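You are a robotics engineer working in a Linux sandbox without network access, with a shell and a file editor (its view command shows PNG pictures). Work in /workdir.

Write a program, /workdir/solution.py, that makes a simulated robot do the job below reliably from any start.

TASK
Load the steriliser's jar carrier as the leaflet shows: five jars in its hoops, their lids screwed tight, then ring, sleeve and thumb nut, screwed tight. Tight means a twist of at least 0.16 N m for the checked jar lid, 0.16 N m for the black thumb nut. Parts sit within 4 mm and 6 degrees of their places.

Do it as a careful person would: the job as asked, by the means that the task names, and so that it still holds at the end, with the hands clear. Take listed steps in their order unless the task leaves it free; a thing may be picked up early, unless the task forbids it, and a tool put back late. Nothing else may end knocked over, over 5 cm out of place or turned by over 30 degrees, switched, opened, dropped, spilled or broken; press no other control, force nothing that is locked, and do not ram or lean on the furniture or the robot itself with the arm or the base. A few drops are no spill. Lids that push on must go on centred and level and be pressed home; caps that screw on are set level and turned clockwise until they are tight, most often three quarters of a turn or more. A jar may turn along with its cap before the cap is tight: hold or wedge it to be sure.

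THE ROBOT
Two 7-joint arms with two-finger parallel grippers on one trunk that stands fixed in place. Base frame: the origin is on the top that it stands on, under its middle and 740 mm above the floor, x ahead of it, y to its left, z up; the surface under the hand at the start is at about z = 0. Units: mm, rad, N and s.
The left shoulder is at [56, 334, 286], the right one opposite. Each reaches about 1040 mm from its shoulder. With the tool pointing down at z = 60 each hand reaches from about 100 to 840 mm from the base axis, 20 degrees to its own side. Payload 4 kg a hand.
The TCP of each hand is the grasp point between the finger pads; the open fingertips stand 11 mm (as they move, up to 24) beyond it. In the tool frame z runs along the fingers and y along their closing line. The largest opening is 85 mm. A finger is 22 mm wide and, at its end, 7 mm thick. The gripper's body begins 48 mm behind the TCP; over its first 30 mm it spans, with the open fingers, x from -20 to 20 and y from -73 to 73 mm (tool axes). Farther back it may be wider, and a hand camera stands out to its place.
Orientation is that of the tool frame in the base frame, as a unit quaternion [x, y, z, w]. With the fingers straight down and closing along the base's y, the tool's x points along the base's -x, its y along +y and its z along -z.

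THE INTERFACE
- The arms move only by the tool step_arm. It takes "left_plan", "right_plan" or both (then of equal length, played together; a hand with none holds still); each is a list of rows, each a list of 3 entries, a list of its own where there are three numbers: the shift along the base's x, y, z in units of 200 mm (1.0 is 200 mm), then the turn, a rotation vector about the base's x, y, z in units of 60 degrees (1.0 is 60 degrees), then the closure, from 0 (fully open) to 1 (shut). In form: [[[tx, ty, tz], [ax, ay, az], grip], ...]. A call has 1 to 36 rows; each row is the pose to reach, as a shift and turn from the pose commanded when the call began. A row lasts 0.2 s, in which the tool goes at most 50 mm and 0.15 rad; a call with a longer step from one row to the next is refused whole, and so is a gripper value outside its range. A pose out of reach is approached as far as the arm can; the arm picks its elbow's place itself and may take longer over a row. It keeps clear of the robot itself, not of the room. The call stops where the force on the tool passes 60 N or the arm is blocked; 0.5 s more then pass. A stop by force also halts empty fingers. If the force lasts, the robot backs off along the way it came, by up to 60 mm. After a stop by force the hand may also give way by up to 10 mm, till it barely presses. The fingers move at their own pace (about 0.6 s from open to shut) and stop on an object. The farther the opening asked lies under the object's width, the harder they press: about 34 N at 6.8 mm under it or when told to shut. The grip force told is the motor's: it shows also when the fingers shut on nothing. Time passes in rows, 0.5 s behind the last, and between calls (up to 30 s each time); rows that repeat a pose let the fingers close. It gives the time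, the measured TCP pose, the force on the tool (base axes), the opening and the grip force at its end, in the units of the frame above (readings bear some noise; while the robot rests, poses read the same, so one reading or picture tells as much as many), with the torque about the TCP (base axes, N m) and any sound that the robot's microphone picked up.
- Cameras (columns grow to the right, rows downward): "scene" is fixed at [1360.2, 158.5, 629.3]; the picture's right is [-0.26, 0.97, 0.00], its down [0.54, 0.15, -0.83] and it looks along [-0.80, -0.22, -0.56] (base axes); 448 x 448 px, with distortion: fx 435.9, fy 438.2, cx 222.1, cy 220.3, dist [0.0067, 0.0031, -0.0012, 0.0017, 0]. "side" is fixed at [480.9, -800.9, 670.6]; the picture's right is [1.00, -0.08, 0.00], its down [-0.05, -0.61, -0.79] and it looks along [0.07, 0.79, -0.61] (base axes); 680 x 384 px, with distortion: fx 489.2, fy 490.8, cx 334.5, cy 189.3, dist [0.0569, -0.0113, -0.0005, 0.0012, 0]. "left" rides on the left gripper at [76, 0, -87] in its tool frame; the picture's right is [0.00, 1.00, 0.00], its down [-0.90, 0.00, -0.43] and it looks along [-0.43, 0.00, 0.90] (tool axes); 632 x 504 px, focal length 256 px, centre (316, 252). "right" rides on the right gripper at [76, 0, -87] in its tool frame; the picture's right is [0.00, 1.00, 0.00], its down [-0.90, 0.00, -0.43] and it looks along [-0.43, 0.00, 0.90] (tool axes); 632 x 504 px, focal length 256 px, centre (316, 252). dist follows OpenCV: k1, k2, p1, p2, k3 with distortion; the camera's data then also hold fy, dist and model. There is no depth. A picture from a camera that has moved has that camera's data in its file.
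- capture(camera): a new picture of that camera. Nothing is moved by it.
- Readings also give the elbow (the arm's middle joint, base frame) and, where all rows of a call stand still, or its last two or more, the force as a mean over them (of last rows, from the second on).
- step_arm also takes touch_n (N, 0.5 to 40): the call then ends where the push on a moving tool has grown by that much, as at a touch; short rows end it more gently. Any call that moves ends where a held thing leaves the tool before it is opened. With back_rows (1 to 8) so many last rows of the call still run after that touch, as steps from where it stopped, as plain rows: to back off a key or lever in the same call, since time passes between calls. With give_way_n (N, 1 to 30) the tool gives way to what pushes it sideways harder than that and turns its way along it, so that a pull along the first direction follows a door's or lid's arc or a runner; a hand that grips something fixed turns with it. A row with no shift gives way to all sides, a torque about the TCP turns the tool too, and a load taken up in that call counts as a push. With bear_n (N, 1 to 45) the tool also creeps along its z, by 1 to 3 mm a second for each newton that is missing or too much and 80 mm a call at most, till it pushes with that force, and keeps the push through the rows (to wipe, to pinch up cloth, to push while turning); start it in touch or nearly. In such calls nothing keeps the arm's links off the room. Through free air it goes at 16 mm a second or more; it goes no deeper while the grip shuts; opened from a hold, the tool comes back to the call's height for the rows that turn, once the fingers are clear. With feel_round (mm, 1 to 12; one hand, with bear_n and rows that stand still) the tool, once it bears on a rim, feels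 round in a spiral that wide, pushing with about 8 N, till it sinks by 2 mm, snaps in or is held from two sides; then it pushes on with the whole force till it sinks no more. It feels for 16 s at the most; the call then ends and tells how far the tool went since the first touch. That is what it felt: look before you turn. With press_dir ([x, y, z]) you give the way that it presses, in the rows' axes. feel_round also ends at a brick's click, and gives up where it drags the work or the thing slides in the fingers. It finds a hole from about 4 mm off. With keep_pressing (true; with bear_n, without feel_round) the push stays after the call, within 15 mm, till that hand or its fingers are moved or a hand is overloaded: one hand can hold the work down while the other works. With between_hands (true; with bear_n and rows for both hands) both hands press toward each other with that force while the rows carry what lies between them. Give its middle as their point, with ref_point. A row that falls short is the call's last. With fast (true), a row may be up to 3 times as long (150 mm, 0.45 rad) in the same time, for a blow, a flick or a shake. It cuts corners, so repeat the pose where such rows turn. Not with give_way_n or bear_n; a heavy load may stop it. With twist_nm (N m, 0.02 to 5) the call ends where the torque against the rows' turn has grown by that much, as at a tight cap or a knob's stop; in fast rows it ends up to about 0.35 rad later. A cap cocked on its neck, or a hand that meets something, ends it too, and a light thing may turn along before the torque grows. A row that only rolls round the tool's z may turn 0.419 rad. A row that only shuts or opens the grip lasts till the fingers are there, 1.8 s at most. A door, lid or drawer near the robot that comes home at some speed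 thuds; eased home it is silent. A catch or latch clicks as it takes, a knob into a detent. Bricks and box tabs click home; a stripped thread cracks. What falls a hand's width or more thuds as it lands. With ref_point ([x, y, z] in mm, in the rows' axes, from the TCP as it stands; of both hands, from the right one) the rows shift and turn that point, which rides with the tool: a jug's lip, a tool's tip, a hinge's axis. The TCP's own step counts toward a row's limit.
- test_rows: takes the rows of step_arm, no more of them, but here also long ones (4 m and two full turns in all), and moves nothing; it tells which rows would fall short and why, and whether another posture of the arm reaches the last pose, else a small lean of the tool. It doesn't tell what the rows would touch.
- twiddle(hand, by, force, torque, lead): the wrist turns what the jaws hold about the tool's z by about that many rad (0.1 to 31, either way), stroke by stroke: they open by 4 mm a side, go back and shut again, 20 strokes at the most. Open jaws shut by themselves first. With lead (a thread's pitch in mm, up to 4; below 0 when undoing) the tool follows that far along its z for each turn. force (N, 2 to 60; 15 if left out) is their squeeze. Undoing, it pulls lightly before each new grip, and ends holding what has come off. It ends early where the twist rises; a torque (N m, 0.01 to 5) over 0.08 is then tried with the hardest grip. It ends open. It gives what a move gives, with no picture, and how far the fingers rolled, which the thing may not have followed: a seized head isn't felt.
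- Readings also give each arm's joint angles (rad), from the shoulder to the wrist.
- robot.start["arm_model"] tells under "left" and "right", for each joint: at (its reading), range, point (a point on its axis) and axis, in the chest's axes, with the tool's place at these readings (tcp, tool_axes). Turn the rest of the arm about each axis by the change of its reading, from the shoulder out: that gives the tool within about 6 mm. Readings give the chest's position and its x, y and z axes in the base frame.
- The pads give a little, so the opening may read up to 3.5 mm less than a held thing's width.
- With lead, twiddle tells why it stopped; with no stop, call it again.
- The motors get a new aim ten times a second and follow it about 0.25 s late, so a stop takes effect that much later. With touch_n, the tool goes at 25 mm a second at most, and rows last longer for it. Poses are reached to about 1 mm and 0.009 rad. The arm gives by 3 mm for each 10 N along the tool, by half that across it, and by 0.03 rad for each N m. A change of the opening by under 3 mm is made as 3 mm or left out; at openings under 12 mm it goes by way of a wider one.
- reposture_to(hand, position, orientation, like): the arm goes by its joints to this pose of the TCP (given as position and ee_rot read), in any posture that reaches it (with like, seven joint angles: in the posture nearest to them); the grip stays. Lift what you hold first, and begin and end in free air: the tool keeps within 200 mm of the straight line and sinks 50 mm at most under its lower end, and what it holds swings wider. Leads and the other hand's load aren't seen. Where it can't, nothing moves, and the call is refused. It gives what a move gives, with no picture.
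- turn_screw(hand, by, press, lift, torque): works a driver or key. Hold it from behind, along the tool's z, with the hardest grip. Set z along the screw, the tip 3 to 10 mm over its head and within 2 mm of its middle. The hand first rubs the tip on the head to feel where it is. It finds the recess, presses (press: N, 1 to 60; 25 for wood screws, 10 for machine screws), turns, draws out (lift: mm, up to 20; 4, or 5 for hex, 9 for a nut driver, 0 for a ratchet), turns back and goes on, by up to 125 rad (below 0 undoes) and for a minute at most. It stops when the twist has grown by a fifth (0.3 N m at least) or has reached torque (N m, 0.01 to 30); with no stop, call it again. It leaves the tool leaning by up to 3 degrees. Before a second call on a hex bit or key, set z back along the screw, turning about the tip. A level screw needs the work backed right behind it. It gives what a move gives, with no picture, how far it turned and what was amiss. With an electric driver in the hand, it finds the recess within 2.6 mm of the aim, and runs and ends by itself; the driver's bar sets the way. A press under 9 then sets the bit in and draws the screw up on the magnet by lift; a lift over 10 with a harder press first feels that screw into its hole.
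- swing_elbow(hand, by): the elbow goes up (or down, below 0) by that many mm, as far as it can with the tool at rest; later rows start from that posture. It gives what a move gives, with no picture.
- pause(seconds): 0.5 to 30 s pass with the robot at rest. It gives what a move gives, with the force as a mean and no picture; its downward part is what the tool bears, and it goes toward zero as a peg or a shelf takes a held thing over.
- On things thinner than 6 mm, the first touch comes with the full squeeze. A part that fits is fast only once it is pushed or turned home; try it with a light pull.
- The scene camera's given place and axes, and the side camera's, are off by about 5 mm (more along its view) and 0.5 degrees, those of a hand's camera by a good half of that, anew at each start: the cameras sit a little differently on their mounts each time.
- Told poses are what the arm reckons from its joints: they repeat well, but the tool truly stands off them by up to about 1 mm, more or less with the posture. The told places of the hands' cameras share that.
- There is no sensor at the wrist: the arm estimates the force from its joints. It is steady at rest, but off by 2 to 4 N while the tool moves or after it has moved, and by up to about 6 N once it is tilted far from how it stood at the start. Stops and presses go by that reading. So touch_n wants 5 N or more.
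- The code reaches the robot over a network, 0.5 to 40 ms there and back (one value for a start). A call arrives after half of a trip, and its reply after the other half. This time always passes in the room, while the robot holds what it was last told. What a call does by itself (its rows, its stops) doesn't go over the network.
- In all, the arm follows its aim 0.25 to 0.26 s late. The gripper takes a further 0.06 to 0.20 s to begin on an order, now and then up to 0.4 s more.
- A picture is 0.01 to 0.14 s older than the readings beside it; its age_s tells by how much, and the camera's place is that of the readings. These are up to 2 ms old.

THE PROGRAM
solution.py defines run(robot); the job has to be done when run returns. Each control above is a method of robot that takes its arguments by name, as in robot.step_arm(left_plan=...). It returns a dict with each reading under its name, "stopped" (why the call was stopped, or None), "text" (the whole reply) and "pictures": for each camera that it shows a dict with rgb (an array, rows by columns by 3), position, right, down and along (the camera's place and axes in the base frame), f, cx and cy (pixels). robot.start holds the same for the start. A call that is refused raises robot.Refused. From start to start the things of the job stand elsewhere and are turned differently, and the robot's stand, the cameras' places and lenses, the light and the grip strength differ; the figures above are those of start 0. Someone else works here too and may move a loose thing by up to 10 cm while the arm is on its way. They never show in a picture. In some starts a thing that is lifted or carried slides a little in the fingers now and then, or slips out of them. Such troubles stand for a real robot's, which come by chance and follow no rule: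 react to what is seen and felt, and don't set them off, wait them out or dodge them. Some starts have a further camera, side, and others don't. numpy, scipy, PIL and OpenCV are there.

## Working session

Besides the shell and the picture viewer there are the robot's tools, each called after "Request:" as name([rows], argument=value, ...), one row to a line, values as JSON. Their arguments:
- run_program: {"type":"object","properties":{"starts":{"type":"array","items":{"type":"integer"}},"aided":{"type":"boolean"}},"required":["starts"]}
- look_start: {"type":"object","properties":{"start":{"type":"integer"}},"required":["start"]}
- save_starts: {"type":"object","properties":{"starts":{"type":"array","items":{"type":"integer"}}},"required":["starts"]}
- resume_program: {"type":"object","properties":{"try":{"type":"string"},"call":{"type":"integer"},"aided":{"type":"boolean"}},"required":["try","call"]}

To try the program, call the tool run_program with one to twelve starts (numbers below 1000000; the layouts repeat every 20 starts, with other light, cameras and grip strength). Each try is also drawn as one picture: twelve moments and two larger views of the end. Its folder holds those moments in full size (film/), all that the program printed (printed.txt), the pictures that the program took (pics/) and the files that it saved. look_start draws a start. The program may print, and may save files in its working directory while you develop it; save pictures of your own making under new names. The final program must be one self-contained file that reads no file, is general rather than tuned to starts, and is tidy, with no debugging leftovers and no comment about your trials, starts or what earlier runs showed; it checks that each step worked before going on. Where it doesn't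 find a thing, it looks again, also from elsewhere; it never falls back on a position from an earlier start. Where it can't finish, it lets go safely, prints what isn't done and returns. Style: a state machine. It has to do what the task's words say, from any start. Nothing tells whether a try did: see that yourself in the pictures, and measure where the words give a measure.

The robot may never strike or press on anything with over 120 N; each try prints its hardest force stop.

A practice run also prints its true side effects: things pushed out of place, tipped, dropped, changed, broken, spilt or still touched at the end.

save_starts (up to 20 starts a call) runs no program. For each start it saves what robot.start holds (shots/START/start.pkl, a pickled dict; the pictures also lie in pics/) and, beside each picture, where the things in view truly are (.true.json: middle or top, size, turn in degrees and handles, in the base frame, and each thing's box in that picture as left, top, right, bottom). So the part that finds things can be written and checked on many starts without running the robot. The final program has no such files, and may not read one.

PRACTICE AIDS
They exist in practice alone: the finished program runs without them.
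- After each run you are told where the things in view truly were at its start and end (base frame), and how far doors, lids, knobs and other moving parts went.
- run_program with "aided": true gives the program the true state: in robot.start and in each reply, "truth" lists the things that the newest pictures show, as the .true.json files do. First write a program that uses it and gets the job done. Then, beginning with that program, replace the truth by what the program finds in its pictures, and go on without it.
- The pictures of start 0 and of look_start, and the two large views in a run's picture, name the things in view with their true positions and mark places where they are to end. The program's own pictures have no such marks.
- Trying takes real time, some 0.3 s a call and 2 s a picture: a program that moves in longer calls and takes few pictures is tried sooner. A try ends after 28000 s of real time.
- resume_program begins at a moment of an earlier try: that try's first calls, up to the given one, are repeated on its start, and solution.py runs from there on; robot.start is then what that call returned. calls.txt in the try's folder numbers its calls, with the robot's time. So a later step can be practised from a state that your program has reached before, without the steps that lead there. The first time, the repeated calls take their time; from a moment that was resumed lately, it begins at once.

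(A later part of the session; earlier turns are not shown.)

```bash
cd /workdir; sed -n 1,520p src/d_find.py
```

```text
# ---------------------------------------------------------------- the round parts, known by their outlines

NEAR, FAR, SIDE = range(3)
FINE, MEDIUM, COARSE = 0.7, 1.4, None


class Outline:
    """The edges of a round part.

    Each is given as (NEAR or FAR arc, or SIDE lines; height above the foot, or its span; radius; the end from
    which alone it shows, or 0; how light, redness and yellowness typically step outwards; how plain it is).
    """

    def __init__(self, look, density):
        rows, (size, height) = [], SIZES[look.split()[-1]]
        for arc, z, radius, end, *weights in EDGES[look]:
            low, high = z if arc == SIDE else (z, z)
            count = max(int((high - low if arc == SIDE else 3.2 * radius) * density / size), 4)
            for t in (np.arange(count) + 0.5) / count:
                level = low + (high - low) * t - height / 2
                if arc == SIDE:
                    rows += [(level, radius, 0, way, 0, 0, way * (high - low) / count, end, *weights)
                             for way in (-1, 1)]
                elif arc == NEAR:
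                    rows += [(level, radius, 0, 2 * t - 1, 0, 2 / count, 0, end, *weights)]
                else:
                    rows += [(level, radius, 2 * np.pi * t, 1 - 2 * t, 2 * np.pi / count, -2 / count, 0, end, *weights)]
        self.table = np.array(rows, np.float32).T
        self.weights = self.table[8:]

    def pieces(self, view, centres, axes):
        """Points and tangents in the camera's axes, for many poses at once."""
        level, radius, angle, by_limb, sweep, sweep_by_limb, rise, end = self.table[:8]
        place, frame = view.camera()
        centres, axes = ((centres - place) @ frame).astype(np.float32), (axes @ frame).astype(np.float32)
        above = -(centres * axes).sum(1, keepdims=True)
        facing = -centres - above * axes + np.float32(1e-3)
        away = np.linalg.norm(facing, axis=1, keepdims=True)
        facing /= away
        centres, axes, facing, beside = (a.T[..., None] for a in (centres, axes, facing, np.cross(axes, facing)))
        limb = np.arccos(np.minimum(radius / away, 1))
        angle = angle + by_limb * limb
        cos, sin = radius * np.cos(angle), radius * np.sin(angle)
        tangents = (cos * beside - sin * facing) * (sweep + sweep_by_limb * limb) + rise * axes * (limb > 0)
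        return centres + level * axes + cos * facing + sin * beside, tangents * ((above - level) * end >= 0)


EDGES = {
    "jar": [(NEAR, 66, 23.5, 0, 1.1, -.8, -.9, .6), (FAR, 66, 23.5, 1, 1.1, -1.1, -1.1, .8),
            (FAR, 66, 20.4, 1, -.5, .6, .7, .3), (FAR, 51.5, 23.5, 1, .8, -.4, -.3, .4),
            (NEAR, 44.2, 24.6, 0, 1.2, -1, -.4, .7), (NEAR, 3.5, 24.5, 0, -.4, .7, .4, .3),
            (NEAR, 2.5, 27, 0, 1, -.8, -.8, .8), (SIDE, (3, 51), 27.2, 0, .2, -.4, -.5, .5)],
    "lying jar": [(NEAR, 66, 23.4, 0, -.1, .4, .6, .4), (FAR, 66, 23.5, 1, .6, -.6, -.7, .7),
                  (NEAR, 52, 23.5, 0, -.5, .4, .4, .3), (NEAR, 44.2, 24.4, 0, .8, -.7, -.5, .5),
                  (NEAR, 4.5, 22.7, 0, .7, -.2, -.3, .4), (FAR, 4.5, 23, -1, .6, -.9, -.6, .4),
                  (NEAR, 1.5, 26.3, 0, .4, -.5, -.5, .3), (SIDE, (3, 51), 27.2, 0, .2, -.3, -.5, .7),
                  (SIDE, (6, 44), 24.7, 0, 0, .6, -.1, .3), (SIDE, (57, 66), 23.3, 0, -.7, .4, 0, .4)],
    "lid": [(NEAR, 10.4, 25.9, 1, 1.2, -1, -.5, .7), (FAR, 10.4, 25.9, 1, 1, -.4, -1.1, .6),
            (NEAR, .7, 26.2, 0, -.5, 1, -.6, .6), (SIDE, (0, 10.5), 26.5, 0, 0, .6, -.7, .3)],
    "sleeve": [(NEAR, 39.5, 4.4, 1, -1.2, .7, -.1, .8), (FAR, 39.5, 4.4, 1, -1.1, .7, 0, .7),
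               (NEAR, 40, 10, 0, 1, -.8, -.7, .7), (FAR, 40, 10.1, 1, .9, -.5, -.2, .7),
               (NEAR, 0, 9.7, 0, -.4, .7, .6, .5), (SIDE, (0, 40), 9.8, 0, -.1, .4, .4, .5)],
    "lying sleeve": [(NEAR, 40, 10, 0, -.9, .6, 0, .6), (FAR, 40, 10, 1, -.4, .5, .3, .3),
                     (NEAR, 0, 10, 0, .9, -.6, 0, .6), (FAR, 0, 10, -1, .4, -.5, -.3, .3),
                     (SIDE, (0, 40), 9.8, 0, .8, -.1, .3, .5)],
    "nut": [(NEAR, 17.2, 3.9, 1, -1.2, -.4, -.5, .8), (FAR, 17.2, 3.9, 1, -1.2, -.2, -.4, .7),
            (NEAR, 16.5, 15.2, 0, .3, -.7, -.7, .3), (FAR, 16, 15.2, 1, -.7, -.7, -.8, .6),
            (NEAR, 1.5, 15, 0, -.6, -.3, -.4, .3), (SIDE, (0, 17), 15.3, 0, -.7, -.5, -.6, .5)],
    "ring": [(NEAR, 22.3, 4, 1, -1.2, .3, .2, .8), (FAR, 22.3, 4, 1, -1.2, .3, .2, .8),
             (NEAR, 22, 11, 1, 1, -.6, -.5, .6), (FAR, 22, 11.3, 1, .8, -.8, -.8, .5),
             (NEAR, 3.3, 57.4, 1, -1.1, 1, 1, .7), (FAR, 3.3, 57.4, 1, -1, 1, 1, .7),
             (NEAR, 3.3, 74.2, 1, 1.1, -1.1, -1.1, .9), (FAR, 3.3, 74.2, 1, 1.1, -1.1, -1.1, .8)]}
OUTLINES = {(look, fine): Outline(look, 8 if fine else 2.2) for look in EDGES for fine in (False, True)}


def agreement(look, sights, centres, axes, scale=FINE):
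    """How well the pictures show a part's edges for each pose: about one where it is, zero elsewhere."""
    outline = OUTLINES[look, scale == FINE]
    total, usual = np.zeros(len(centres)), np.full(len(centres), 30.0)
    for view, seen in sights:
        pixels = view.project(centres)
        near = np.flatnonzero((np.abs(pixels / view.middle - 1) < 1.15).all(1))
        if len(near):
            found, length = view.along_edges(*outline.pieces(view, centres[near], axes[near]), scale, seen)
            total[near] += sum((edge * length) @ weight for edge, weight in zip(found, outline.weights))
            usual[near] += length @ (outline.weights ** 2).sum(0)
    return total / usual


def freedom(shifts=(), turns=()):
    """The ways in which a pose may vary, each as long as it is likely to."""
    return np.array([np.r_[shift, 0, 0, 0] for shift in shifts] + [np.r_[0, 0, 0, turn] for turn in turns])


def fit(thing, sights, ways, scale=FINE, rounds=12, count=120):
    """The pose near the thing's that agrees best with the pictures, and how well."""
    def poses(tries):
        change = tries @ ways
        return thing.centre + change[:, :3], Rotation.from_rotvec(change[:, 3:]).apply(thing.axis)

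    def score(tries):
        return agreement(thing.look, sights, *poses(tries), scale) - 0.002 * (tries ** 2).sum(1)

    best, value = climb(score, np.zeros(len(ways)), np.ones(len(ways)), rounds, count)
    centres, axes = poses(best[None])
    return Thing(thing.kind, centres[0], axes[0], thing.spin), value


def refit(thing, sights, ways):
    """Fits to blurred edges first and then to sharp ones."""
    rounds = 4 + len(ways)
    return fit(fit(thing, sights, ways, MEDIUM, rounds, 80)[0], sights, 0.45 * ways, FINE, rounds, 80)


def in_sight(view, thing, others):
    """Where the picture shows neither the gripper nor anything that stands in front of the thing."""
    lens = view.camera()[0]
    return view.beside([other for other in others if other is not thing
                        and norm(other.top - lens) < norm(thing.top - lens)])


# ---------------------------------------------------------------- straight edges: board, leaflet, spokes

def stitches(corners, weights, spacing):
    """Points and tangents along the lines from corner to corner, and how the edge there looks."""
    rows = []
    for a, b in zip(np.array(corners, float), np.array(corners[1:], float)):
        count = int(norm(b - a) / spacing) + 1
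        rows += [np.r_[a + (b - a) * (k + 0.5) / count, (b - a) / count, weights] for k in range(count)]
    return np.array(rows, np.float32).T


BOARD_EDGES = stitches([(*(BOARD_HALF - 1) * signs, BOARD_TOP) for signs in
                        ((-1, -1), (1, -1), (1, 1), (-1, 1), (-1, -1))], (-.3, -.1, -.55, .55), 22)
LEAFLET_EDGES = stitches([(-210, 38, 265), (-210, -95, 3), (210, -95, 3), (210, 38, 265)], (1, -1.1, -1.1, .8), 18)
SPOKE_EDGES = np.hstack([stitches([rot(k * FIFTH * UP) @ (x, 3.6 * side, 0) for x in (17, 54)[::-side]],
                                  (1, -1, -1, .7), 6) for k in range(5) for side in (-1, 1)])


def line_agreement(edges, sights, places, yaws, scale):
    """How well the pictures show these edges for each place and turn about the vertical."""
    turns = Rotation.from_rotvec(np.outer(yaws, UP)).as_matrix()
    total, usual = 0, 100
    for view, seen in sights:
        lens, frame = view.camera()
        local = (frame.T @ turns).astype(np.float32)
        points = local @ edges[:3] + ((places - lens) @ frame).astype(np.float32)[..., None]
        found, length = view.along_edges(*(a.transpose(1, 0, 2) for a in (points, local @ edges[3:6])), scale, seen)
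        total = total + sum((edge * length) @ weight for edge, weight in zip(found, edges[6:]))
        usual = usual + length @ (edges[6:] ** 2).sum(0)
    return total / np.sqrt(usual) / np.sqrt(len(sights))


def search_flat(edges, views, centre, yaws, alongs, acrosses):
    """The board or the leaflet: first the line it stands along, then its place on that line."""
    sights = [(view, view.clear) for view in views]

    def score(tries, scale=MEDIUM):
        at = complex(*centre[:2]) + (tries[:, 0] + 1j * tries[:, 1]) * np.exp(1j * tries[:, 2])
        return line_agreement(edges, sights, np.column_stack([at.real, at.imag, 0 * at.real]), tries[:, 2], scale)

    def better(start):
        tries = start + np.outer(alongs, (1, 0, 0))
        rough, _ = climb(score, tries[score(tries).argmax()], (8, 4, 0.02), 6, 64)
        return climb(lambda tries: score(tries, FINE), rough, (2, 1.5, 0.005), 6, 64)

    tries = np.stack(np.meshgrid([0.0], acrosses, yaws), -1).reshape(-1, 3)
    (along, side, yaw), value = max(map(better, peaks(tries * (1, 1, 300), score(tries), 20, 5) / (1, 1, 300)),
                                    key=lambda result: result[1])
    return Flat(*(centre + rot(yaw * UP) @ (along, side, 0))[:2], yaw), value


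def peaks(places, values, apart, count):
    """The best places, each at some distance from the better ones."""
    kept, values = [], values.copy()
    while len(kept) < count and values.max() > -np.inf:
        kept.append(places[values.argmax()])
        values[np.linalg.norm(places[:, :3] - kept[-1][:3], axis=1) < apart] = -np.inf
    return np.array(kept)


def find_furniture(world, views):
    """Finds the board under the carrier and the leaflet behind it."""
    board, sure = search_flat(BOARD_EDGES, views, world.carrier.centre, np.arange(0, np.pi, 0.015),
                              np.arange(-250, 251, 5.0), np.arange(-90, 91, 5.0))
    if heading(board.yaw + np.pi / 2) @ board.centre > 0:
        board.yaw -= np.pi
    leaflet, surer = search_flat(LEAFLET_EDGES, views, board.to_base((0, 330, 0)),
                                 board.yaw + np.arange(-0.5, 0.5, 0.018), np.arange(-300, 301, 5.0),
                                 np.arange(-100, 140, 4.0))
    if sure < 6.5 or surer < 11.5:
        raise Trouble("the board or the leaflet could not be made out")
    world.board, world.leaflet, world.pegs = board, leaflet, [board.to_base((320, 10, 0))]


def spokes_turn(ring, sights):
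    """The ring's turn about the vertical."""
    yaws = np.arange(0, FIFTH, 0.01)
    places = np.tile(ring.foot + UP * RING_THICKNESS, (len(yaws), 1))
    return float(yaws[line_agreement(SPOKE_EDGES, sights, places, yaws, FINE).argmax()])


# ---------------------------------------------------------------- looking for parts

AXES = np.eye(3)


def astride(world, kind, places):
    """Centres and axes of a flat part that leans from the table on the board's edge."""
    radius, height = SIZES[kind]
    local = world.board.to_local(places)[:, :2]
    beyond = np.abs(local) - BOARD_HALF
    out = np.maximum(beyond, 0) + 1e-3 * (beyond == beyond.max(1, keepdims=True))
    away = np.linalg.norm(out, axis=1)
    out = np.pad(np.sign(local) * out / away[:, None], ((0, 0), (0, 1))) @ rot(world.board.yaw * UP).T
    tilt = np.full(len(places), 0.4)
    for _ in range(4):
        tilt = np.arctan2(BOARD_TOP, away - height / 2 * np.sin(tilt) + radius * np.cos(tilt))
    sin, cos = np.sin(tilt)[:, None], np.cos(tilt)[:, None]
    return places * (1, 1, 0) + UP * (radius * sin + height / 2 * cos), UP * cos + out * sin


def lying_poses(kind, feet, slope, sweep):
    """Centres and axes of a long part that lies over these places, with its top end raised by slope."""
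    radius, height = SIZES[kind]
    axes = np.array([math.cos(slope) * heading(a) + math.sin(slope) * UP for a in np.arange(0, sweep, np.pi / 9)])
    centres = feet + UP * (radius * math.cos(slope) + height / 2 * math.sin(abs(slope)))
    return np.repeat(centres, len(axes), axis=0), np.tile(axes, (len(feet), 1))


def resting_poses(world, look, places):
    """Centres and axes that a part may have at these places, on the table, on the board or on the board's edge."""
    kind = look.split()[-1]
    radius, height = SIZES[kind]
    inside = -box_distance(world.board.to_local(places)[:, :2], BOARD_HALF)
    floor = places + np.outer(inside > 0, UP * BOARD_TOP)
    edge = places[(inside < 2) & (inside > -max(radius, height / 2))]
    if look == kind:
        poses = [(floor + UP * height / 2, np.tile(UP, (len(places), 1)))]
    else:
        poses = [lying_poses(kind, floor, 0, 2 * np.pi if kind == "jar" else np.pi)]
    if kind in ("lid", "nut"):
        poses.append(astride(world, kind, edge))
    poses += [lying_poses(kind, edge, slope, 2 * np.pi)
              for slope in {"sleeve": [0.45], "lying jar": [0.26, -0.26]}.get(look, [])]
    return tuple(np.vstack(column) for column in zip(*poses))


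def at_rest(world, thing, sights):
    """The best fit among the poses near the thing's in which it would plainly rest, and how well it fits."""
    inside, results = world.within_board(thing.centre), []
    for floor in {BOARD_TOP * (inside > margin) for margin in (-4, 4)}:
        if thing.lying:
            lying = Thing(thing.kind, at_height(thing.centre, floor + thing.radius), at_height(thing.axis, 0))
            results.append(refit(lying, sights, freedom(AXES[:2] * 1.5, [UP * 0.03])))
        else:
            level = Thing(thing.kind, at_height(thing.centre, floor + thing.height / 2))
            results.append(refit(level, sights, freedom(AXES[:2] * 2.5)))
    if thing.kind == "lid" and -thing.radius < inside < 3:
        def poses(tries):
            return astride(world, thing.kind, np.pad(tries, ((0, 0), (0, 1))))

        best, value = climb(lambda tries: agreement(thing.look, sights, *poses(tries)), thing.centre[:2], (2, 2), 7, 64)
        results.append((Thing(thing.kind, *(column[0] for column in poses(best[None]))), value))
    return max(results, key=lambda result: result[1])


def sights_of(thing, views, others):
    """The nearest views that show the thing, each with what of it is not hidden."""
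    views = sorted((view for view in views if view.shows(thing.centre)),
                   key=lambda view: norm(view.camera()[0] - thing.centre))
    return [(view, in_sight(view, thing, others)) for view in views[:5]]


def plain_in(view, thing, others):
    """Whether one picture by itself shows the thing."""
    return fit(thing, [(view, in_sight(view, thing, others))], freedom(AXES * 0.5), FINE, 4, 40)[1] > 0.4


def settle(world, thing, views, others):
    """Fits a loose part to the views, and tells how well it fits; it leans only where that shows clearly."""
    sights = sights_of(thing, views, others)
    if not sights:
        return thing, 0.0
    give = 0.07 if thing.kind in ("lid", "nut") or thing.leaning else 0.02
    if thing.lying:
        ways = freedom(AXES * vec(3, 3, 1), [UP * 0.12, across(thing.axis)[0] * give])
    else:
        ways = freedom(AXES * vec(2.5, 2.5, 1.5), AXES[:2] * give)
    thing, _ = fit(thing, sights, ways, COARSE, 7, 80)
    thing, value = refit(thing, sights, freedom(AXES * 1.3, np.array(across(thing.axis)) * 1.3 * give))
    resting, resting_value = at_rest(world, thing, sights)
    size = max(thing.radius, thing.height / 2)
    on_edge = -size - 3 < world.within_board(thing.centre) < 5
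    propped = any(gap(thing.centre, centre) < size + radius + 2 for centre, radius in footprints(world, others))
    share = 0.96 if on_edge and thing.leaning and thing.kind != "lid" else 0.76 if on_edge or propped else 0.6
    if resting_value > share * value:
        thing, value = resting, resting_value
    if thing.kind == "ring":
        thing.spin = spokes_turn(thing, sights)
    return thing, value


def footprints(world, things):
    """Middle and radius of the carrier and of these things."""
    return [(world.carrier.centre, PLATE_RADIUS)] + [(thing.centre, thing.radius) for thing in things]


def candidates(world, look, views, count, others, places):
    """Fits of parts that look like this at the likeliest of the places, each with how well it fits."""
    kind = look.split()[-1]
    centres, axes = resting_poses(world, look, places)
    sights = [(view, view.clear) for view in views]
    values = np.concatenate([agreement(look, sights, centres[i:i + 4000], axes[i:i + 4000], COARSE)
                             for i in range(0, len(centres), 4000)])
    guesses = [Thing(kind, pose[:3], pose[3:])
               for pose in peaks(np.hstack([centres, axes]), values, 0.8 * SIZES[kind][0] + 6, count)]
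    if look == "lying jar":
        guesses += [Thing(kind, guess.centre + shift * guess.axis, -guess.axis) for guess in guesses
                    for shift in (-6, 6)]
    return [settle(world, guess, views, others) for guess in guesses]


def free_places(world, kind, step, others, around, reach):
    """A grid of places on and beside the board, or round a place, that nothing else takes up."""
    half = (540, 290) if around is None else (reach, reach)
    places = np.stack(np.meshgrid(*(np.arange(-h, h, step) for h in half), [0.0]), -1).reshape(-1, 3)
    places = world.board.to_base(places + (0, 20, 0)) if around is None else places + at_height(around, 0)
    free = (world.leaflet_distance(places + UP * 10) > 0) & (places[:, 0] > 40)
    for centre, radius in footprints(world, others):
        free &= np.linalg.norm(places[:, :2] - centre[:2], axis=1) > radius + 0.5 * min(SIZES[kind])
    return places[free]


def search_parts(world, kind, views, count, others, around=None, reach=0):
    """Up to count loose parts of a kind, the surest first."""
    fits, kept = [], []
    least = {False: 0.52, True: 0.66 if around is None else 0.58}
    for look, coarser in (kind, 1.0), ("lying " + kind, 1.4):
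        places = free_places(world, kind, coarser * (3 if SIZES[kind][0] < 20 else 4), others, around, reach)
        if look in EDGES and len(places) and sum(margin > 0.3 for _, margin in fits) < count:
            found = candidates(world, look, views, count + (3 if around is None else 1), others, places)
            fits = [(thing, value - least[thing.lying]) for thing, value in found] + fits
    for thing, margin in sorted(fits, key=lambda result: -result[1]):
        if margin > 0 and all(gap(thing.centre, other.centre) > 1.3 * other.radius for other in kept):
            thing.value=margin
            kept.append(thing)
    return kept[:count]


def measure_fitted(world, thing, views):
    """Fits a part that sits in the carrier to the views, and tells how well it fits."""
    sights = sights_of(thing, views, [other for other in world.fitted()
                                      if other.kind != "ring" and gap(other.centre, thing.centre) > 12])
    if not sights:
        return thing, 0.0
    level = Thing(thing.kind, thing.centre, UP, thing.spin)
    found, value = refit(level, sights, freedom(AXES * vec(1.6, 1.6, 1.2)))
    if thing.kind == "ring":
        found.spin = spokes_turn(found, sights)
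    return found, value


def skin(held):
    """Points on a held thing's top and on the side that faces the lens, from its middle, in the tool frame."""
    points = []
    for centre, axis, radius, half in held.cylinders():
        points += [circle(centre + half * axis, axis, r, int(4 * r))
                   for r in np.arange(radius + 1, max(radius - 17, 2), -1.3)]
        rim = circle(0, axis, radius, int(4 * radius))
        rim = rim[rim @ (LENS - centre) > 1.3 * radius ** 2]
        points += [centre + z * axis + rim for z in np.arange(-half - 1, half, 1.6)]
    return np.vstack(points) - held.centre


def measure_held(held, before, now):
    """A thing between the pads, by a picture from when it was gripped and a new one, and how alike it is in them.

    It counts as slid only where that shows clearly.
    """
    points, pivot = skin(held), vec(0, 0.02, 0)

    def looks(view, tries, scale):
        places = held.centre + tries[:, None, :3] + points + tries[:, None, 3:] * np.cross(pivot, points)
        u, v = np.moveaxis(view.on_tool(places), -1, 0)
        return np.dstack([sample(maps, u, v) for maps in view.edges(scale)]) * sample(view.clear, u, v)[..., None]

    def likeness(tries, scale=FINE):
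        a, b = looks(before, np.zeros((1, 4)), scale), looks(now, tries, scale)
        return (a * b).sum((1, 2)) / np.sqrt((a * a).sum() * (b * b).sum((1, 2)) + 1e-6) - 0.002 * tries[:, 3] ** 2

    tries = np.array([(x, 0, z, 0) for x in np.arange(-13.5, 14, 1.5) for z in np.arange(-12, 15, 1.5)])
    best, value = max((climb(likeness, start, (1, 0.4, 1, 1), 8, 48)
                       for start in peaks(tries, likeness(tries, MEDIUM), 4, 2)), key=lambda result: result[1])
    unmoved = float(likeness(np.zeros((1, 4)))[0])
    if value < unmoved + 0.08:
        return held, unmoved
    turn = rot(best[3] * pivot)
    return held.moved(turn, held.centre - turn @ held.centre + best[:3]), value


# ---------------------------------------------------------------- keeping the picture of the table up to date

def uppermost(world):
    return world.of("ring", True) or [world.in_slot("lid", jar.slot) or jar for jar in world.of("jar", True)]


def carriers_under_parts(world, views, hiding):
    """The likeliest places of a carrier whose plate is mostly hidden, by the uppermost parts in it."""
    parts, old, sights = uppermost(world), world.carrier, [(view, view.beside(hiding)) for view in views]
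    offsets, maps = np.arange(-208, 209, 4.0), {}
    places = old.centre + np.stack(np.meshgrid(offsets, offsets, [0.0]), -1).reshape(-1, 3)
    for kind, z in {part.kind: part.centre[2] for part in parts}.items():
        values = agreement(kind, sights, places + UP * z, np.tile(UP, (len(places), 1)), COARSE)
        maps[kind] = values.reshape(len(offsets), -1).astype(np.float32)
    tries = np.stack(np.meshgrid(*[np.arange(-140, 141, 2.0)] * 2, np.arange(-0.6, 0.61, 0.05)), -1).reshape(-1, 3)
    values = -0.05 * np.abs(tries[:, 2])
    for part in parts:
        at = tries[:, :1] + 1j * tries[:, 1:2] + np.exp(1j * tries[:, 2:]) * complex(*(part.centre - old.centre)[:2])
        values += sample(maps[part.kind], (at.real - offsets[0]) / 4, (at.imag - offsets[0]) / 4)[:, 0]
    for x, y, turn in peaks(tries, values, 20, 2):
        if parts[0].kind == "ring":
            found = measure_fitted(world, Thing("ring", parts[0].centre + (x, y, 0)), views)[0]
            yield Flat(*found.centre[:2], found.spin - world.ring_turn(parts[0]))
        else:
            yield Flat(old.centre[0] + x, old.centre[1] + y, old.yaw + turn)


def hole_matches(world, views, hiding=()):
    """The carrier as each view shows it near where it is believed to be, and how surely."""
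    matches = [match_holes(view, world.carrier, 6, 0.06, world.fitted() + list(hiding))[:2] for view in views]
    return [flat for flat, _ in matches], vec(*(sureness for _, sureness in matches))


def carrier_shows(world, views, hiding=()):
    """Whether the carrier is seen where it is believed to be, by its holes or by the uppermost parts in it."""
    if hole_matches(world, views, hiding)[1].max() > 11:
        return True
    fits = [(part, *measure_fitted(world, part, views)) for part in uppermost(world)]
    values = [value * (gap(found.centre, part.centre) < 6) for part, found, value in fits if value]
    return bool(values) and np.mean(values) > 0.28


def locate_carrier(world, views, hiding=()):
    """Finds the carrier anywhere on the table."""
    believed, guesses, tried = world.carrier, [], []
    if not world.of("ring", True):
        for carrier, _ in sorted((guess for view in views for guess in carriers_in(view, vec(480, -30, 0), 320)),
                                 key=lambda guess: -guess[1]):
            if len(guesses) < 4 and all(gap(carrier.centre, other.centre) > 5 for other in guesses):
                guesses.append(carrier)
    if uppermost(world):
        guesses += [believed, *carriers_under_parts(world, views, hiding)]
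    for carrier in guesses:
        world.move_carrier(carrier)
        sureness = (hole_matches(world, views, hiding)[1] ** 2).sum()
        tried.append((carrier, sureness * carrier_shows(world, views, hiding)))
        world.move_carrier(believed or carrier)
    carrier, sureness = max(tried, key=lambda result: result[1])
    if not sureness:
        world.carrier = believed
        raise Trouble("the carrier is not found")
    world.move_carrier(carrier)


def track_carrier(world, views, hiding=()):
    """Measures the carrier where it is believed to be."""
    if not carrier_shows(world, views, hiding):
        raise Trouble("the carrier is no longer where it was")
    flats, sureness = hole_matches(world, views, hiding)
    places, weights = [(*flat.centre[:2], flat.yaw) for flat in flats], list(np.maximum(sureness - 4.5, 0))
    for ring in world.of("ring", True):
        places.append((*measure_fitted(world, ring, views)[0].centre[:2], world.carrier.yaw))
        weights.append(8)
    if sum(weights) > 1:
        world.move_carrier(Flat(*np.average(places, 0, weights)))


def note(world, kind, slot, found):
    """Notes what was found in a slot, or with None that it is empty."""
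    thing = world.in_slot(kind, slot)
    if thing is not None and found is not None:
        thing.adopt(found)
    elif thing is not None:
        world.things.remove(thing)
    elif found is not None:
        found.slot = slot
        world.things.append(found)


def read_carrier(world, views):
    """Measures the parts in the carrier, and notes any that has got into its slot or out of it unawares."""
    for slot in range(0 if world.of("ring", True) else COUNTS["jar"]):
        (jar, as_jar), (lid, as_lid) = (measure_fitted(world, world.in_slot(kind, slot) or world.seat(kind, slot),
                                                       views) for kind in ("jar", "lid"))
        as_lid *= gap(lid.centre, world.hoop(slot)) < 7
        if as_lid > max(0.42 if world.in_slot("lid", slot) else 0.55, as_jar + 0.1):
            lid.centre[2] = np.clip(lid.foot[2], SCREWED_DOWN["lid"], SEATS["lid"]) + lid.height / 2
            note(world, "lid", slot, lid)
            note(world, "jar", slot, Thing("jar", at_height(lid.centre, SEATS["jar"] + jar.height / 2)))
        elif as_jar > max(0.45, as_lid + 0.1) or 0 < as_jar < 0.2 and as_lid < 0.3:
            note(world, "lid", slot, None)
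            note(world, "jar", slot, jar if as_jar > 0.45 else None)
    for kind, below in ("ring", "lid"), ("sleeve", "ring"), ("nut", "sleeve"):
        thing = world.in_slot(kind, 0)
        if not world.free_slots(below) and (thing is None and not world.of(kind) or kind == "ring" and thing):
            found, value = measure_fitted(world, thing or world.seat(kind, 0), views)
            if value > 0.27 and gap(found.centre, world.carrier.centre) < 3.5:
                note(world, kind, 0, found)


def find_parts(world, views):
    """Finds the parts that are not yet in the carrier."""
    known = world.fitted()
    for kind in "ring", "jar", "lid", "nut", "sleeve":
        if world.free_slots(kind):
            known += search_parts(world, kind, views, len(world.free_slots(kind)), known)
    world.things = known
```

```bash
cd /workdir; cat src/e_plan.py; cat dev/log.py
```

```text
# ---------------------------------------------------------------- planning how a part is taken and carried

# Height of the grip above the part's foot, how far the fingertips pass that, and the opening on the way in.
GRIPS = {"jar": (46, 8, 75), "lid": (6, 4, 66), "ring": (18, 4, 45), "sleeve": (26, 4, 40), "nut": (9, 4, 50),
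         "post": (12, 4, 20)}
STROKE = 1.2
CLEARANCE, CARRIER_SHIFT = 7.0, 40.0
RAISES = 17, 70, 240
# How steeply the hand that holds a jar comes down and how far the hand on its lid leans away, the handiest first.
SLANTS = np.radians([(14, 0), (20, 0), (25, 0), (30, 0), (30, 10), (35, 10), (35, 0), (35, 20), (40, 10), (40, 20),
                     (40, 0), (45, 20), (45, 10), (50, 20), (50, 10)])
CLAMP_OPENING, CLAMP_RETREAT = 63.0, 100.0


def grasp_pose(world, thing, R):
    """The tool's pose, with these axes, in which the pads lie on the thing; None where there is no room."""
    level, overlap, opening = GRIPS[thing.kind]
    lean = -float(R[:, 0] @ thing.axis)
    corner = np.clip(25 * lean, -7, 7) if thing.flat else 0
    if not thing.flat:
        level += (thing.height / 2 - level) * abs(lean)
    p = thing.foot + level * thing.axis - R @ (corner, 0, fingertip(thing.grip_width) - overlap)
    for lift in np.arange(0, 3.1, 0.5):
        pose = p + lift * (thing.axis if thing.flat else UP), R
        if min(room(world, [pose], opening)[0], room(world, [pose], thing.grip_width, [thing])[0]) > 1.4:
            return pose
    return None


def room(world, poses, opening, skip=()):
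    """The gripper's distance from the nearest thing in each pose."""
    hand = hand_spheres(opening)
    points = np.array([p + hand[:, :3] @ R.T for p, R in poses])
    return (world.distance(points, skip) - hand[:, 3]).min(1)


def looking_poses(pose, side):
    """Two poses on the way to a grasp from which the thing is measured."""
    p, R = pose
    return [(p - 110 * R[:, 2] + 45 * side * R[:, 1], R), (p - 55 * R[:, 2], R)]


def turned(pose, angle, about):
    """A tool pose turned about the vertical through a place."""
    return about + rot(angle * UP) @ (pose[0] - about), rot(angle * UP) @ pose[1]


def thinned(poses, shift=28.0, turn=0.14):
    """Evenly paced poses along the same path, which start and end slowly."""
    dense = [p for a, b in zip(poses, poses[1:]) for p in between(a, b, steps_between(a, b, shift / 7, turn / 7))]
    kept = [poses[0]]
    for i, (pose, after) in enumerate(zip(dense, dense[1:])):
        ease = min(1, 0.35 + min(i, len(dense) - i) / 20)
        if steps_between(kept[-1], after, shift * ease, turn) > 1:
            kept.append(pose)
    return kept[1:] + [poses[-1]]


class Carry:
    """The ways of taking a held thing to a goal, just above what lies between, so that a slip does no harm."""

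    def __init__(self, hand, load, goal, clearance=CLEARANCE):
        self.hand, self.world, self.load, self.goal, self.clearance = hand, hand.world, load, goal, clearance
        self.reach = math.hypot(load.radius, load.height / 2) if load.lying else load.radius
        self.way = None

    def endings(self, start, held):
        """Turns about the vertical, the best first, each with the poses that set the thing down."""
        goal, kind, thing = self.goal, self.goal.kind, held.moved(start[1], start[0])
        righting = swing(thing.axis, UP if goal.tilt < 0.1 else at_height(thing.axis, 0))
        if goal.tilt > 0.1:
            turns = wrap(bearing(goal.axis) - bearing(thing.axis)) + np.pi * np.arange(-1, 2)
        elif kind == "ring" and goal.fitted:
            turns = (goal.spin - thing.spin) % FIFTH + FIFTH * np.arange(-4, 4)
        else:
            turns = np.radians(np.arange(-240, 241, 15))
        skip = [self.load, "floor"] + [t for t in self.world.fitted() if kind == "lid" and t.slot == goal.slot]
        skip += ["carrier"] * (goal.fitted and ENTRIES[kind] == POST_TOP)
        options = []
        for turn in turns:
            R = rot(turn * UP) @ righting @ start[1]
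            poses = [(goal.centre - R @ held.centre, R)]
            if goal.fitted and kind in SCREWED_DOWN:
                poses += [turned(poses[0], angle, goal.centre) for angle in (-STROKE / 2, -STROKE)]
            poses.append((poses[-1][0] - RETREAT * R[:, 2], poses[-1][1]))
            free = room(self.world, poses, goal.grip_width + 10, skip).min()
            if free > 2 and room(self.world, poses[:1], goal.grip_width, [self.load] + skip[2:])[0] > -1:
                options.append((0.4 * abs(turn) + 0.4 * max(12 - free, 0), turn, righting, poses))
        return [option[1:] for option in sorted(options, key=lambda option: option[0])]

    def path(self, start, held, turn, righting):
        """Poses from the start to just above the goal, and by how much the hand's size made them higher."""
        world, shell = self.world, held.shell()
        if self.way is None:
            self.way = world.low_way(start[0] + start[1] @ held.centre, self.goal.centre,
                                     max(self.reach, held.grip_width / 2 + 14) + 6, [self.load],
                                     self.hand.chain.shoulder)
        along = np.r_[0, np.linalg.norm(np.diff(self.way, axis=0), axis=1).cumsum()]
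        share = np.linspace(0, 1, int(max(along[-1] / 10, (abs(turn) + norm(rotvec(righting))) / 0.07)) + 2)
        axes = [rot(turn * k * UP) @ rot(rotvec(righting) * k) @ start[1] for k in np.clip(share * 1.15, 0, 1)]
        places = np.column_stack([np.interp(share * along[-1], along, w) for w in (*self.way.T, 0 * along)])
        ground = world.relief(places, self.reach + 6, [self.load])
        ground += np.where(ground > BOARD_TOP, 5, 0)
        places -= [R @ held.centre for R in axes]
        lowest = places[:, 2] = ground + self.clearance - [(shell @ R[2]).min() for R in axes]
        for _ in range(30):
            tight = room(world, list(zip(places, axes)), held.grip_width, [self.load]) < 4
            if not tight.any():
                break
            places[tight, 2] += 8
        raised = (places[:, 2] - lowest).max()
        apart = np.abs(share[:, None] - share) * max(along[-1], 40)
        places[:, 2] = (places[:, 2] - 2.5 * np.maximum(apart - 10, 0)).max(1)
        return thinned([start, (at_height(start[0], places[0, 2]), start[1]), *zip(places, axes)]), raised

    def options(self, start, held, most_raised, count):
        """Paths that end within the arm's reach, each with the poses that follow it."""
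        for turn, righting, ending in self.endings(start, held):
            if self.hand.posture_for(ending)[0] is None:
                continue
            path, raised = self.path(start, held, turn, righting)
            if raised <= most_raised:
                yield path, ending
            count -= 1
            if not count:
                return

    def posture(self, grasp, side, most_raised):
        """The posture at the first look from which the whole transfer can be made, or None."""
        for path, ending in self.options(grasp, self.load.held_from(grasp), most_raised, 4):
            posture = self.hand.posture_for(looking_poses(grasp, side) + [grasp] + path[1::2] + ending)[0]
            if posture is not None:
                return posture
        return None

    def onward(self, start, held):
        """The lowest path from a start pose that the arm can follow from its present posture, or None."""
        hand = self.hand
        for most_raised in RAISES:
            for path, ending in self.options(start, held, most_raised, 12):
                if len(hand.follow(hand.joints[None], [hand.aim, start] + path[1::2] + ending, 0)[0]):
                    return path
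        return None


class Transfer:
    """One part's way from where it is to a goal: its slot in the carrier, or a free place on the board."""

    def __init__(self, hand, thing, goal, pose, side, posture):
        self.hand, self.thing, self.goal, self.pose, self.side, self.posture = hand, thing, goal, pose, side, posture


class Clamp:
    """How two hands share a closed jar: one holds it from the side, just above its hoop, the other turns the lid.

    The fingers of both lie in the same two planes, so each takes the jar with the edge of its pads alone,
    and the steeper the holder comes down, the less the other may turn to either side.
    """

    def __init__(self, holder, way, slant, rolls):
        self.holder, self.turner, self.way, (self.rise, lean) = holder, holder.other, heading(way), slant
        self.axes = tool(way + np.pi, np.pi / 2 - self.rise) @ rot(rolls[0] * UP), tool(way, lean) @ rot(rolls[1] * UP)
        self.sweep = min(0.3, (0.215 + 0.18 * lean) / self.rise - 0.2)
        self.side = self.postures = None

    def crossing(self, lid):
        """How far the holder's wrist is on the other arm's side of the robot."""
        return -self.holding(lid, self.holder.chain.hand + 100)[0][1] * np.sign(self.holder.chain.shoulder[1])

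    def holding(self, lid, back=0.0):
        R = self.axes[0]
        corner = at_height(lid.centre, HOOP_TOP + 2.5) + (22 * math.sin(self.rise) - 5) * self.way
        return corner + 11 * np.sign(R[2, 0]) * R[:, 0] - (fingertip(2 * SIZES["jar"][0]) + back) * R[:, 2], R

    def turning(self, lid, angle=0.0, back=0.0):
        R = self.axes[1]
        tips = at_height(lid.centre, SCREWED_DOWN["lid"] + 4) - 5.5 * np.sign(R[:, 0] @ self.way) * R[:, 0]
        return turned((tips - (fingertip(lid.grip_width) + back) * R[:, 2], R), angle, lid.centre)

    def cost(self, lid):
        """Finds the postures from which both arms come in, and tells how awkward that is."""
        world, hands = self.holder.world, (self.holder, self.turner)
        skip = [lid, world.in_slot("jar", lid.slot)]
        held = [self.holding(lid, back) for back in np.linspace(RETREAT, 0, 3)]
        turns = [self.turning(lid, 0, back) for back in np.linspace(CLAMP_RETREAT, 25, 4)]
        turns += [self.turning(lid, angle) for angle in (self.sweep, 0, -self.sweep)]
        if room(world, held, CLAMP_OPENING, skip).min() < 1.5:
            return math.inf
        self.side = max((1, -1), key=lambda side: room(world, looking_poses(turns[-2], side), CLAMP_OPENING).min())
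        turns = looking_poses(turns[-2], self.side) + turns
        body = hand_spheres(CLAMP_OPENING)
        body = body[body[:, 3] > 0]
        bodies = [(p + body[:, :3] @ R.T, body[:, 3]) for p, R in (held[-1], turns[-1], turns[-2], turns[-3])]
        free = min(room(world, held, CLAMP_OPENING, skip + ["carrier"]).min(),
                   room(world, turns, CLAMP_OPENING, skip).min(), *(apart(*bodies[0], *b) - 4 for b in bodies[1:]))
        if free < 2.5:
            return math.inf
        self.postures, costs = zip(*(hand.posture_for(poses, hand.parked)
                                     for hand, poses in zip(hands, (held, turns[:2] + turns[-3:]))))
        if sum(costs) == math.inf or self.turner.link_room(self.postures[1][None], self.postures[0])[0] < 8:
            return math.inf
        arms = [hand.spheres(hand.chain.refine(q, *pose, 20)[0], CLAMP_OPENING)
                for hand, q, pose in zip(hands, self.postures, (held[-1], turns[-2]))]
        if min(apart(a[2][0], a[3], b[i][0], b[i + 1]) for a, b in (arms, arms[::-1]) for i in (0, 2)) < 30:
            return math.inf
        return sum(costs) + 1.5 * max(8 - free, 0)


def apart(centres, radii, other_centres, other_radii):
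    """The least distance between two sets of spheres."""
    return (np.linalg.norm(centres[:, None] - other_centres, axis=-1) - radii[:, None] - other_radii).min()


class Planner:
    """Chooses hand, grasp and path. What cannot be fitted straight from above is first stood on the board."""

    def __init__(self, rig):
        self.rig, self.world = rig, rig.world
        self.random, self.variety = np.random.default_rng(0), 0.0
        self.effort = 0

    def vary(self):
        """Lets chance have more say in the choices, so that what did not work is not merely repeated."""
        self.variety = min(self.variety + 1, 4)

    def plan(self, things):
        """The transfer to be made next with one of these things, or None; awkward ones are tried last."""
        things = sorted(things, key=lambda thing: gap(thing.centre, self.world.carrier.centre))
        for self.effort in range(len(RAISES)):
            for planner in self.fitting, self.standing, self.laying:
                for thing in things:
                    transfer = planner(thing)
                    if not transfer and thing.look == "lying sleeve":
                        thing.axis = -thing.axis
                        transfer = planner(thing)
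                    if transfer:
                        return transfer
        return None

    def clamp(self, lid):
        """The handiest way of holding a jar while its lid is turned, or None."""
        ways = bearing(lid.centre - self.world.carrier.centre) + np.radians(np.arange(-50, 51, 5))
        for crossed, slant in itertools.product((False, True), SLANTS):
            clamps = [Clamp(hand, way, slant, rolls) for hand in self.rig.hands for way in ways
                      for rolls in itertools.product((0, np.pi), repeat=2)]
            clamps = [clamp for clamp in clamps if (clamp.crossing(lid) > 110) == crossed]
            costs = [clamp.cost(lid) + self.variety * self.random.random() for clamp in clamps]
            if min(costs, default=math.inf) < math.inf:
                return clamps[int(np.argmin(costs))]
        return None

    def roomier_place(self, lid):
        """A free place for the carrier, close by, at which the hands could get at this lid and its jar, or None."""
        world, present = self.world, self.world.carrier
        for turn in np.radians([0, 45, -45, 90, -90, 135, -135, 180]):
            place = present.centre + CARRIER_SHIFT * heading(world.leaflet.yaw - np.pi / 2 + turn)
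            crowded = any(gap(place, t.centre) < PLATE_RADIUS + t.radius + 8 for t in world.things if not t.fitted)
            if world.within_board(place) > 90 and not crowded:
                world.move_carrier(Flat(*place[:2], present.yaw))
                clamp = self.clamp(lid)
                world.move_carrier(present)
                if clamp is not None:
                    return place
        return None

    def hands_for(self, thing):
        """The hands that may take a thing, the nearer first."""
        near, far = sorted(self.rig.hands, key=lambda hand: gap(hand.chain.shoulder, thing.centre))
        farther = gap(far.chain.shoulder, thing.centre) - gap(near.chain.shoulder, thing.centre)
        return [near, far] if farther < 230 or self.effort else [near]

    def fitting(self, thing):
        if thing.tilt > 0.07:
            return None
        goals = [self.world.seat(thing.kind, slot) for slot in self.world.free_slots(thing.kind)]
        first = self.world.leaflet.centre if thing.kind == "jar" else self.hands_for(thing)[0].chain.shoulder
        return self.transfer(thing, [0], sorted(goals, key=lambda goal: gap(goal.centre, first)), None)

    def standing(self, thing):
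        goals = [Thing(thing.kind, spot + UP * thing.height / 2) for spot in self.spots(thing)]
        leans = [45, 60, 72][:2 + self.effort] if thing.lying else [0, 15, 30, 45, 60]
        return self.transfer(thing, leans, goals, self.fitting)

    def laying(self, thing):
        """A lying thing that cannot be stood up where it is is first laid somewhere handier."""
        if not thing.lying:
            return None
        shoulder = self.hands_for(thing)[0].chain.shoulder
        goals = [Thing(thing.kind, spot + UP * thing.radius, way * np.cross(UP, spot - shoulder))
                 for spot in self.spots(thing) for way in (1, -1)]
        return self.transfer(thing, [90, 105, 120, 135] + [75, 60, 45] * thing.leaning, goals, self.standing)

    def leads_on(self, thing, goal, planner):
        """Whether the next transfer could be planned with the thing at this goal."""
        present = Thing(thing.kind, thing.centre, thing.axis, thing.spin)
        thing.adopt(goal)
        try:
            return planner(thing) is not None
        finally:
            thing.adopt(present)

    def spots(self, thing):
        """Free places on the board: the handiest for one arm, then the handiest for both."""
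        world = self.world
        local = np.stack(np.meshgrid(*(np.arange(-h, h, 10.0) for h in BOARD_HALF), [BOARD_TOP]), -1).reshape(-1, 3)
        places, inside = world.board.to_base(local), -box_distance(local[:, :2], BOARD_HALF)
        size = thing.height / 2 + 10 if thing.lying else thing.radius
        free = np.min([world.distance(places + UP * z, [thing, "floor"]) for z in (5, 40)], axis=0) - size
        cost = (np.linalg.norm(places - thing.centre, axis=1) + 5 * np.maximum(55 - free, 0)
                + 5 * np.maximum(size + 40 - inside, 0) + 2 * np.maximum(130 - world.leaflet_distance(places), 0))
        cost[(free < 14) | (inside < size + 8)] = np.inf
        reaches = [np.linalg.norm(places[:, :2] - hand.chain.shoulder[:2], axis=1) for hand in self.rig.hands]
        strain = [4 * np.maximum(np.maximum(400 - reach, reach - 640), 0) for reach in reaches]
        return [*peaks(places, -cost - np.minimum(*strain), 70, 3), *peaks(places, -cost - np.maximum(*strain), 70, 3)]

    def grasps(self, hand, thing, lean):
        """Grasps of the thing that the hand can reach, the best first."""
        if thing.tilt < 0.07:
            yaws = np.radians(np.arange(0, 360, 15))
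        else:
            yaws = bearing(thing.axis) + np.radians([0, 180, 15, -15, 165, 195] + [35, -35, 145, 215] * thing.flat)
        found, opening = [], GRIPS[thing.kind][2]
        for yaw, pitch in itertools.product(yaws, {lean, -lean}):
            R = swing(UP, thing.axis) @ tool(yaw, math.radians(pitch))
            seen_from_above = angle_between(R @ (LENS - 55 * UP), UP) < (0.9 if self.effort < 2 else 1.2)
            pose = grasp_pose(self.world, thing, R) if R[2, 2] < -0.3 and seen_from_above else None
            if pose is None or not len(hand.chain.postures(*pose)):
                continue
            for side in 1, -1:
                poses = looking_poses(pose, side)
                cost = hand.posture_for(poses + [pose])[1] if room(self.world, poses, opening).min() > 8 else math.inf
                if cost < math.inf:
                    free = room(self.world, [pose], opening, [thing, "floor"])[0]
                    cost += self.variety * self.random.random()
                    found.append((cost + 0.4 * max(14 - free, 0) + 6 * abs(R[2, 1]), pose, side))
                    break
        return [grasp[1:] for grasp in sorted(found, key=lambda grasp: grasp[0])]

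    def transfer(self, thing, leans, goals, next_planner):
        """The first workable transfer, with the least lean of the hand against the thing's axis."""
        hands, dead_ends = self.hands_for(thing), []
        carries = [Carry(hand, thing, goal) for hand in hands for goal in goals]
        for lean in leans:
            for hand in hands:
                grasps = self.grasps(hand, thing, lean)
                for carry in (carry for carry in carries if carry.hand is hand and carry.goal not in dead_ends):
                    for pose, side in grasps[:3] + grasps[3::4]:
                        posture = carry.posture(pose, side, RAISES[self.effort])
                        if posture is None:
                            continue
                        if next_planner is None or self.leads_on(thing, carry.goal, next_planner):
                            return Transfer(hand, thing, carry.goal, pose, side, posture)
                        dead_ends.append(carry.goal)
                        break
        return None

import time as _time, os as _os, json as _json, pickle as _pickle, traceback as _tb
np.set_printoptions(precision=2,suppress=True,linewidth=250)
_T0=_time.time(); _TRUTH=[]; _REC=[]; _JOB=[]
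KN={'small rillettes jar':'jar','checked jar lid':'lid','clamping ring':'ring','wooden sleeve':'sleeve','black thumb nut':'nut','jar carrier':'carrier','leaflet':'leaflet','jar board':'board'}
def LOG(*a):
    with open('log.txt','a') as f: print('%5.0f'%(_time.time()-_T0),*a,file=f)
def _f(v): return '['+' '.join('%.1f'%x for x in v)+']'
def _th(t): return dict(kind=t.kind,centre=t.centre.tolist(),axis=t.axis.tolist(),spin=t.spin,slot=t.slot,tight=t.tight,screwed=t.screwed)
def _state():
    j=_JOB[0]; w=j.world; fl=lambda f:None if f is None else (*f.centre[:2].tolist(),f.yaw)
    return dict(things=[_th(t) for t in w.things],carrier=fl(w.carrier),board=fl(w.board),leaflet=fl(w.leaflet),mounts={h.side:h.mount.tolist() for h in j.rig.hands},hand=j.hand.side,
        load=None if j.hand.load not in w.things else w.things.index(j.hand.load),carried=None if j.hand.load is None else _th(j.hand.carried),held=None if j.hand.load is None else _th(j.hand.held),pose=j.hand.pose[0].tolist(),state=getattr(j,'_now',''))
_call=Rig.call
def _logged(self,name,**kw):
    try: r=_call(self,name,**kw)
    except Trouble as e:
        LOG('   REFUSED',name,e); raise
    n=getattr(self.robot,'_n',0)
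    h=kw.get('hand') or ('left' if 'left_plan' in kw else 'right' if 'right_plan' in kw else _JOB[0].hand.side if name=='pause' else None)
    if h:
        R=Rotation.from_quat(r[h+'_ee_rot']).as_matrix(); H=self.hands[h=='right']
        ex=[l.split('; the commanded')[0][:120] for l in r['text'].split('\n') if not l.startswith(('left_','right_','time','chest')) and 'allow' not in l]
        lr=H.link_room(H.joints[None],H.other.joints)[0]
        LOG('   #%d'%n,name[:4],h[0],'t%.0f'%r['time'],_f(r[h+'_position']),'yaw %.0f tilt %.1f'%(np.degrees(bearing(-R[:,0])),np.degrees(angle_between(R[:,2],-UP))),'Fz',r[h+'_wrist_force'][2],'Tz',r[h+'_torque'][2],'w',r[h+'_gripper_width'],r[h+'_gripper_force'],
            ' '.join('%s=%s'%(k,v) for k,v in kw.items() if k not in ('hand','position','like','orientation','left_plan','right_plan')),'LINKROOM %.0f'%lr if lr<3 and getattr(_JOB[0],'_now','') not in('hold_jar','tighten_lid') else '','DQ %.2f'%np.abs(H.joints-kw['like']).max() if 'like' in kw and np.abs(H.joints-kw['like']).max()>.12 else '',
            'TW %.2f %.2f'%(H.twist_about(_JOB[0].thing.centre),H.other.twist_about(_JOB[0].thing.centre)) if getattr(_JOB[0],'_now','')=='tighten_lid' else '','Fxy %s'%_f(r[h+'_wrist_force'][:2]) if norm(r[h+'_wrist_force'][:2])>7 else '',*ex)
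    else:
        _TRUTH[:]=[dict(t,k=KN[t['name']]) for t in r.get('truth',[]) if t['name'] in KN]; H=self.hands[kw['camera']=='right']
        _REC.append(dict(_state(),n=n,cam=kw['camera'],truth=list(_TRUTH),opening=H.opening,R=H.pose[1].tolist())); _json.dump(_REC,open('rec.json','w'),default=float)
        LOG('   #%d'%n,'capture',len(_REC)-1)
    return r
Rig.call=_logged
def _err(t,kind=None):
    c=[o for o in _TRUTH if o['k']==(kind or t.kind)]
    if not c: return ''
    o=min(c,key=lambda o:norm(vec(*o['centre'])-t.centre)); e=t.centre-vec(*o['centre'][:2],np.mean(o['foot_top_z']))
    return 'err%s tilt%d'%(_f(e),o['tilt'])+(' spin%.1f'%((np.degrees(t.spin)-o['yaw']-90+36)%72-36) if kind or t.kind=='ring' else '')
def _wrap(name,show):
    f=globals()[name]
    def g(*a,**k):
        r=f(*a,**k)
        try: s=show(r,*a)
        except Exception as e: s='logerr %r'%e
        if s: LOG(' ',name,s)
        return r
    globals()[name]=g
_wrap('search_parts',lambda r,w,kind,*a:' | '.join('%s v%.2f %s'%(t,t.value,_err(t) if len(a)>3 else '') for t in r) or 'no '+kind)
def _mh(r,t,*a):
    p,R=_JOB[0].hand.pose; c=r[0].moved(R,p); return '%s v%.2f d%s %s'%(c,r[1],_f(r[0].centre-t.centre),_err(c))
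_wrap('measure_held',_mh)
_wrap('measure_fitted',lambda r,w,t,*a:'%s%s z%.1f v%.2f d%s %s'%(t.kind,t.slot,r[0].foot[2],r[1],_f(r[0].centre-t.centre),_err(r[0])))
_wrap('match_holes',lambda r,v,g,reach,*a:reach==6 and 's%.1f d%s %.1f %s'%(r[1],_f((r[0].centre-g.centre)[:2]),np.degrees(r[0].yaw-g.yaw),_err(Thing('nut',at_height(r[0].centre,91.5),UP,r[0].yaw),'carrier')))
def _state_wrap(name):
    f=getattr(Job,name)
    def g(self):
        self._now=name; x=''
        if name=='fetch': t=self.transfer; x='%s %s -> %s slot %s lean %.0f'%(t.hand.side,t.thing,t.goal,t.goal.slot,np.degrees(angle_between(t.pose[1][:,2],-t.thing.axis)))
        if name=='tighten_lid': c=self.clamp; x='holder %s rise %.0f lean %.0f sweep %.0f'%(c.holder.side,np.degrees(c.rise),np.degrees(angle_between(c.axes[1][:,2],-UP)),np.degrees(c.sweep))
        LOG('STATE',name,x)
        if name=='choose': _pickle.dump(_state(),open('state_%d.pkl'%getattr(self.rig.robot,'_n',0),'wb'))
        try: return f(self)
        except Exception as e: LOG('TROUBLE',name,e,'' if isinstance(e,Trouble) else 'CRASH '+_tb.format_exc()); raise
    g.__name__=name; setattr(Job,name,g)
for _n in 'survey inspect choose fetch carry set_down insert screw_lid back_off hold_jar shift_carrier tighten_lid turn_ring screw_nut recover leave'.split(): _state_wrap(_n)
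_isd=Job.is_down
def _is_down(self,thing,opening,allowed):
    r=_isd(self,thing,opening,allowed); LOG('  is_down',thing.kind,r); return r
Job.is_down=_is_down
def run(robot):
    j=Job(robot); _JOB.append(j)
    if 'RESUME' in globals(): RESUME(j)
    try: j.run()
    except Exception: LOG('CRASH',_tb.format_exc()); print('CRASH',_tb.format_exc()[-200:])
    finally: LOG('END troubles',j.troubles)
```

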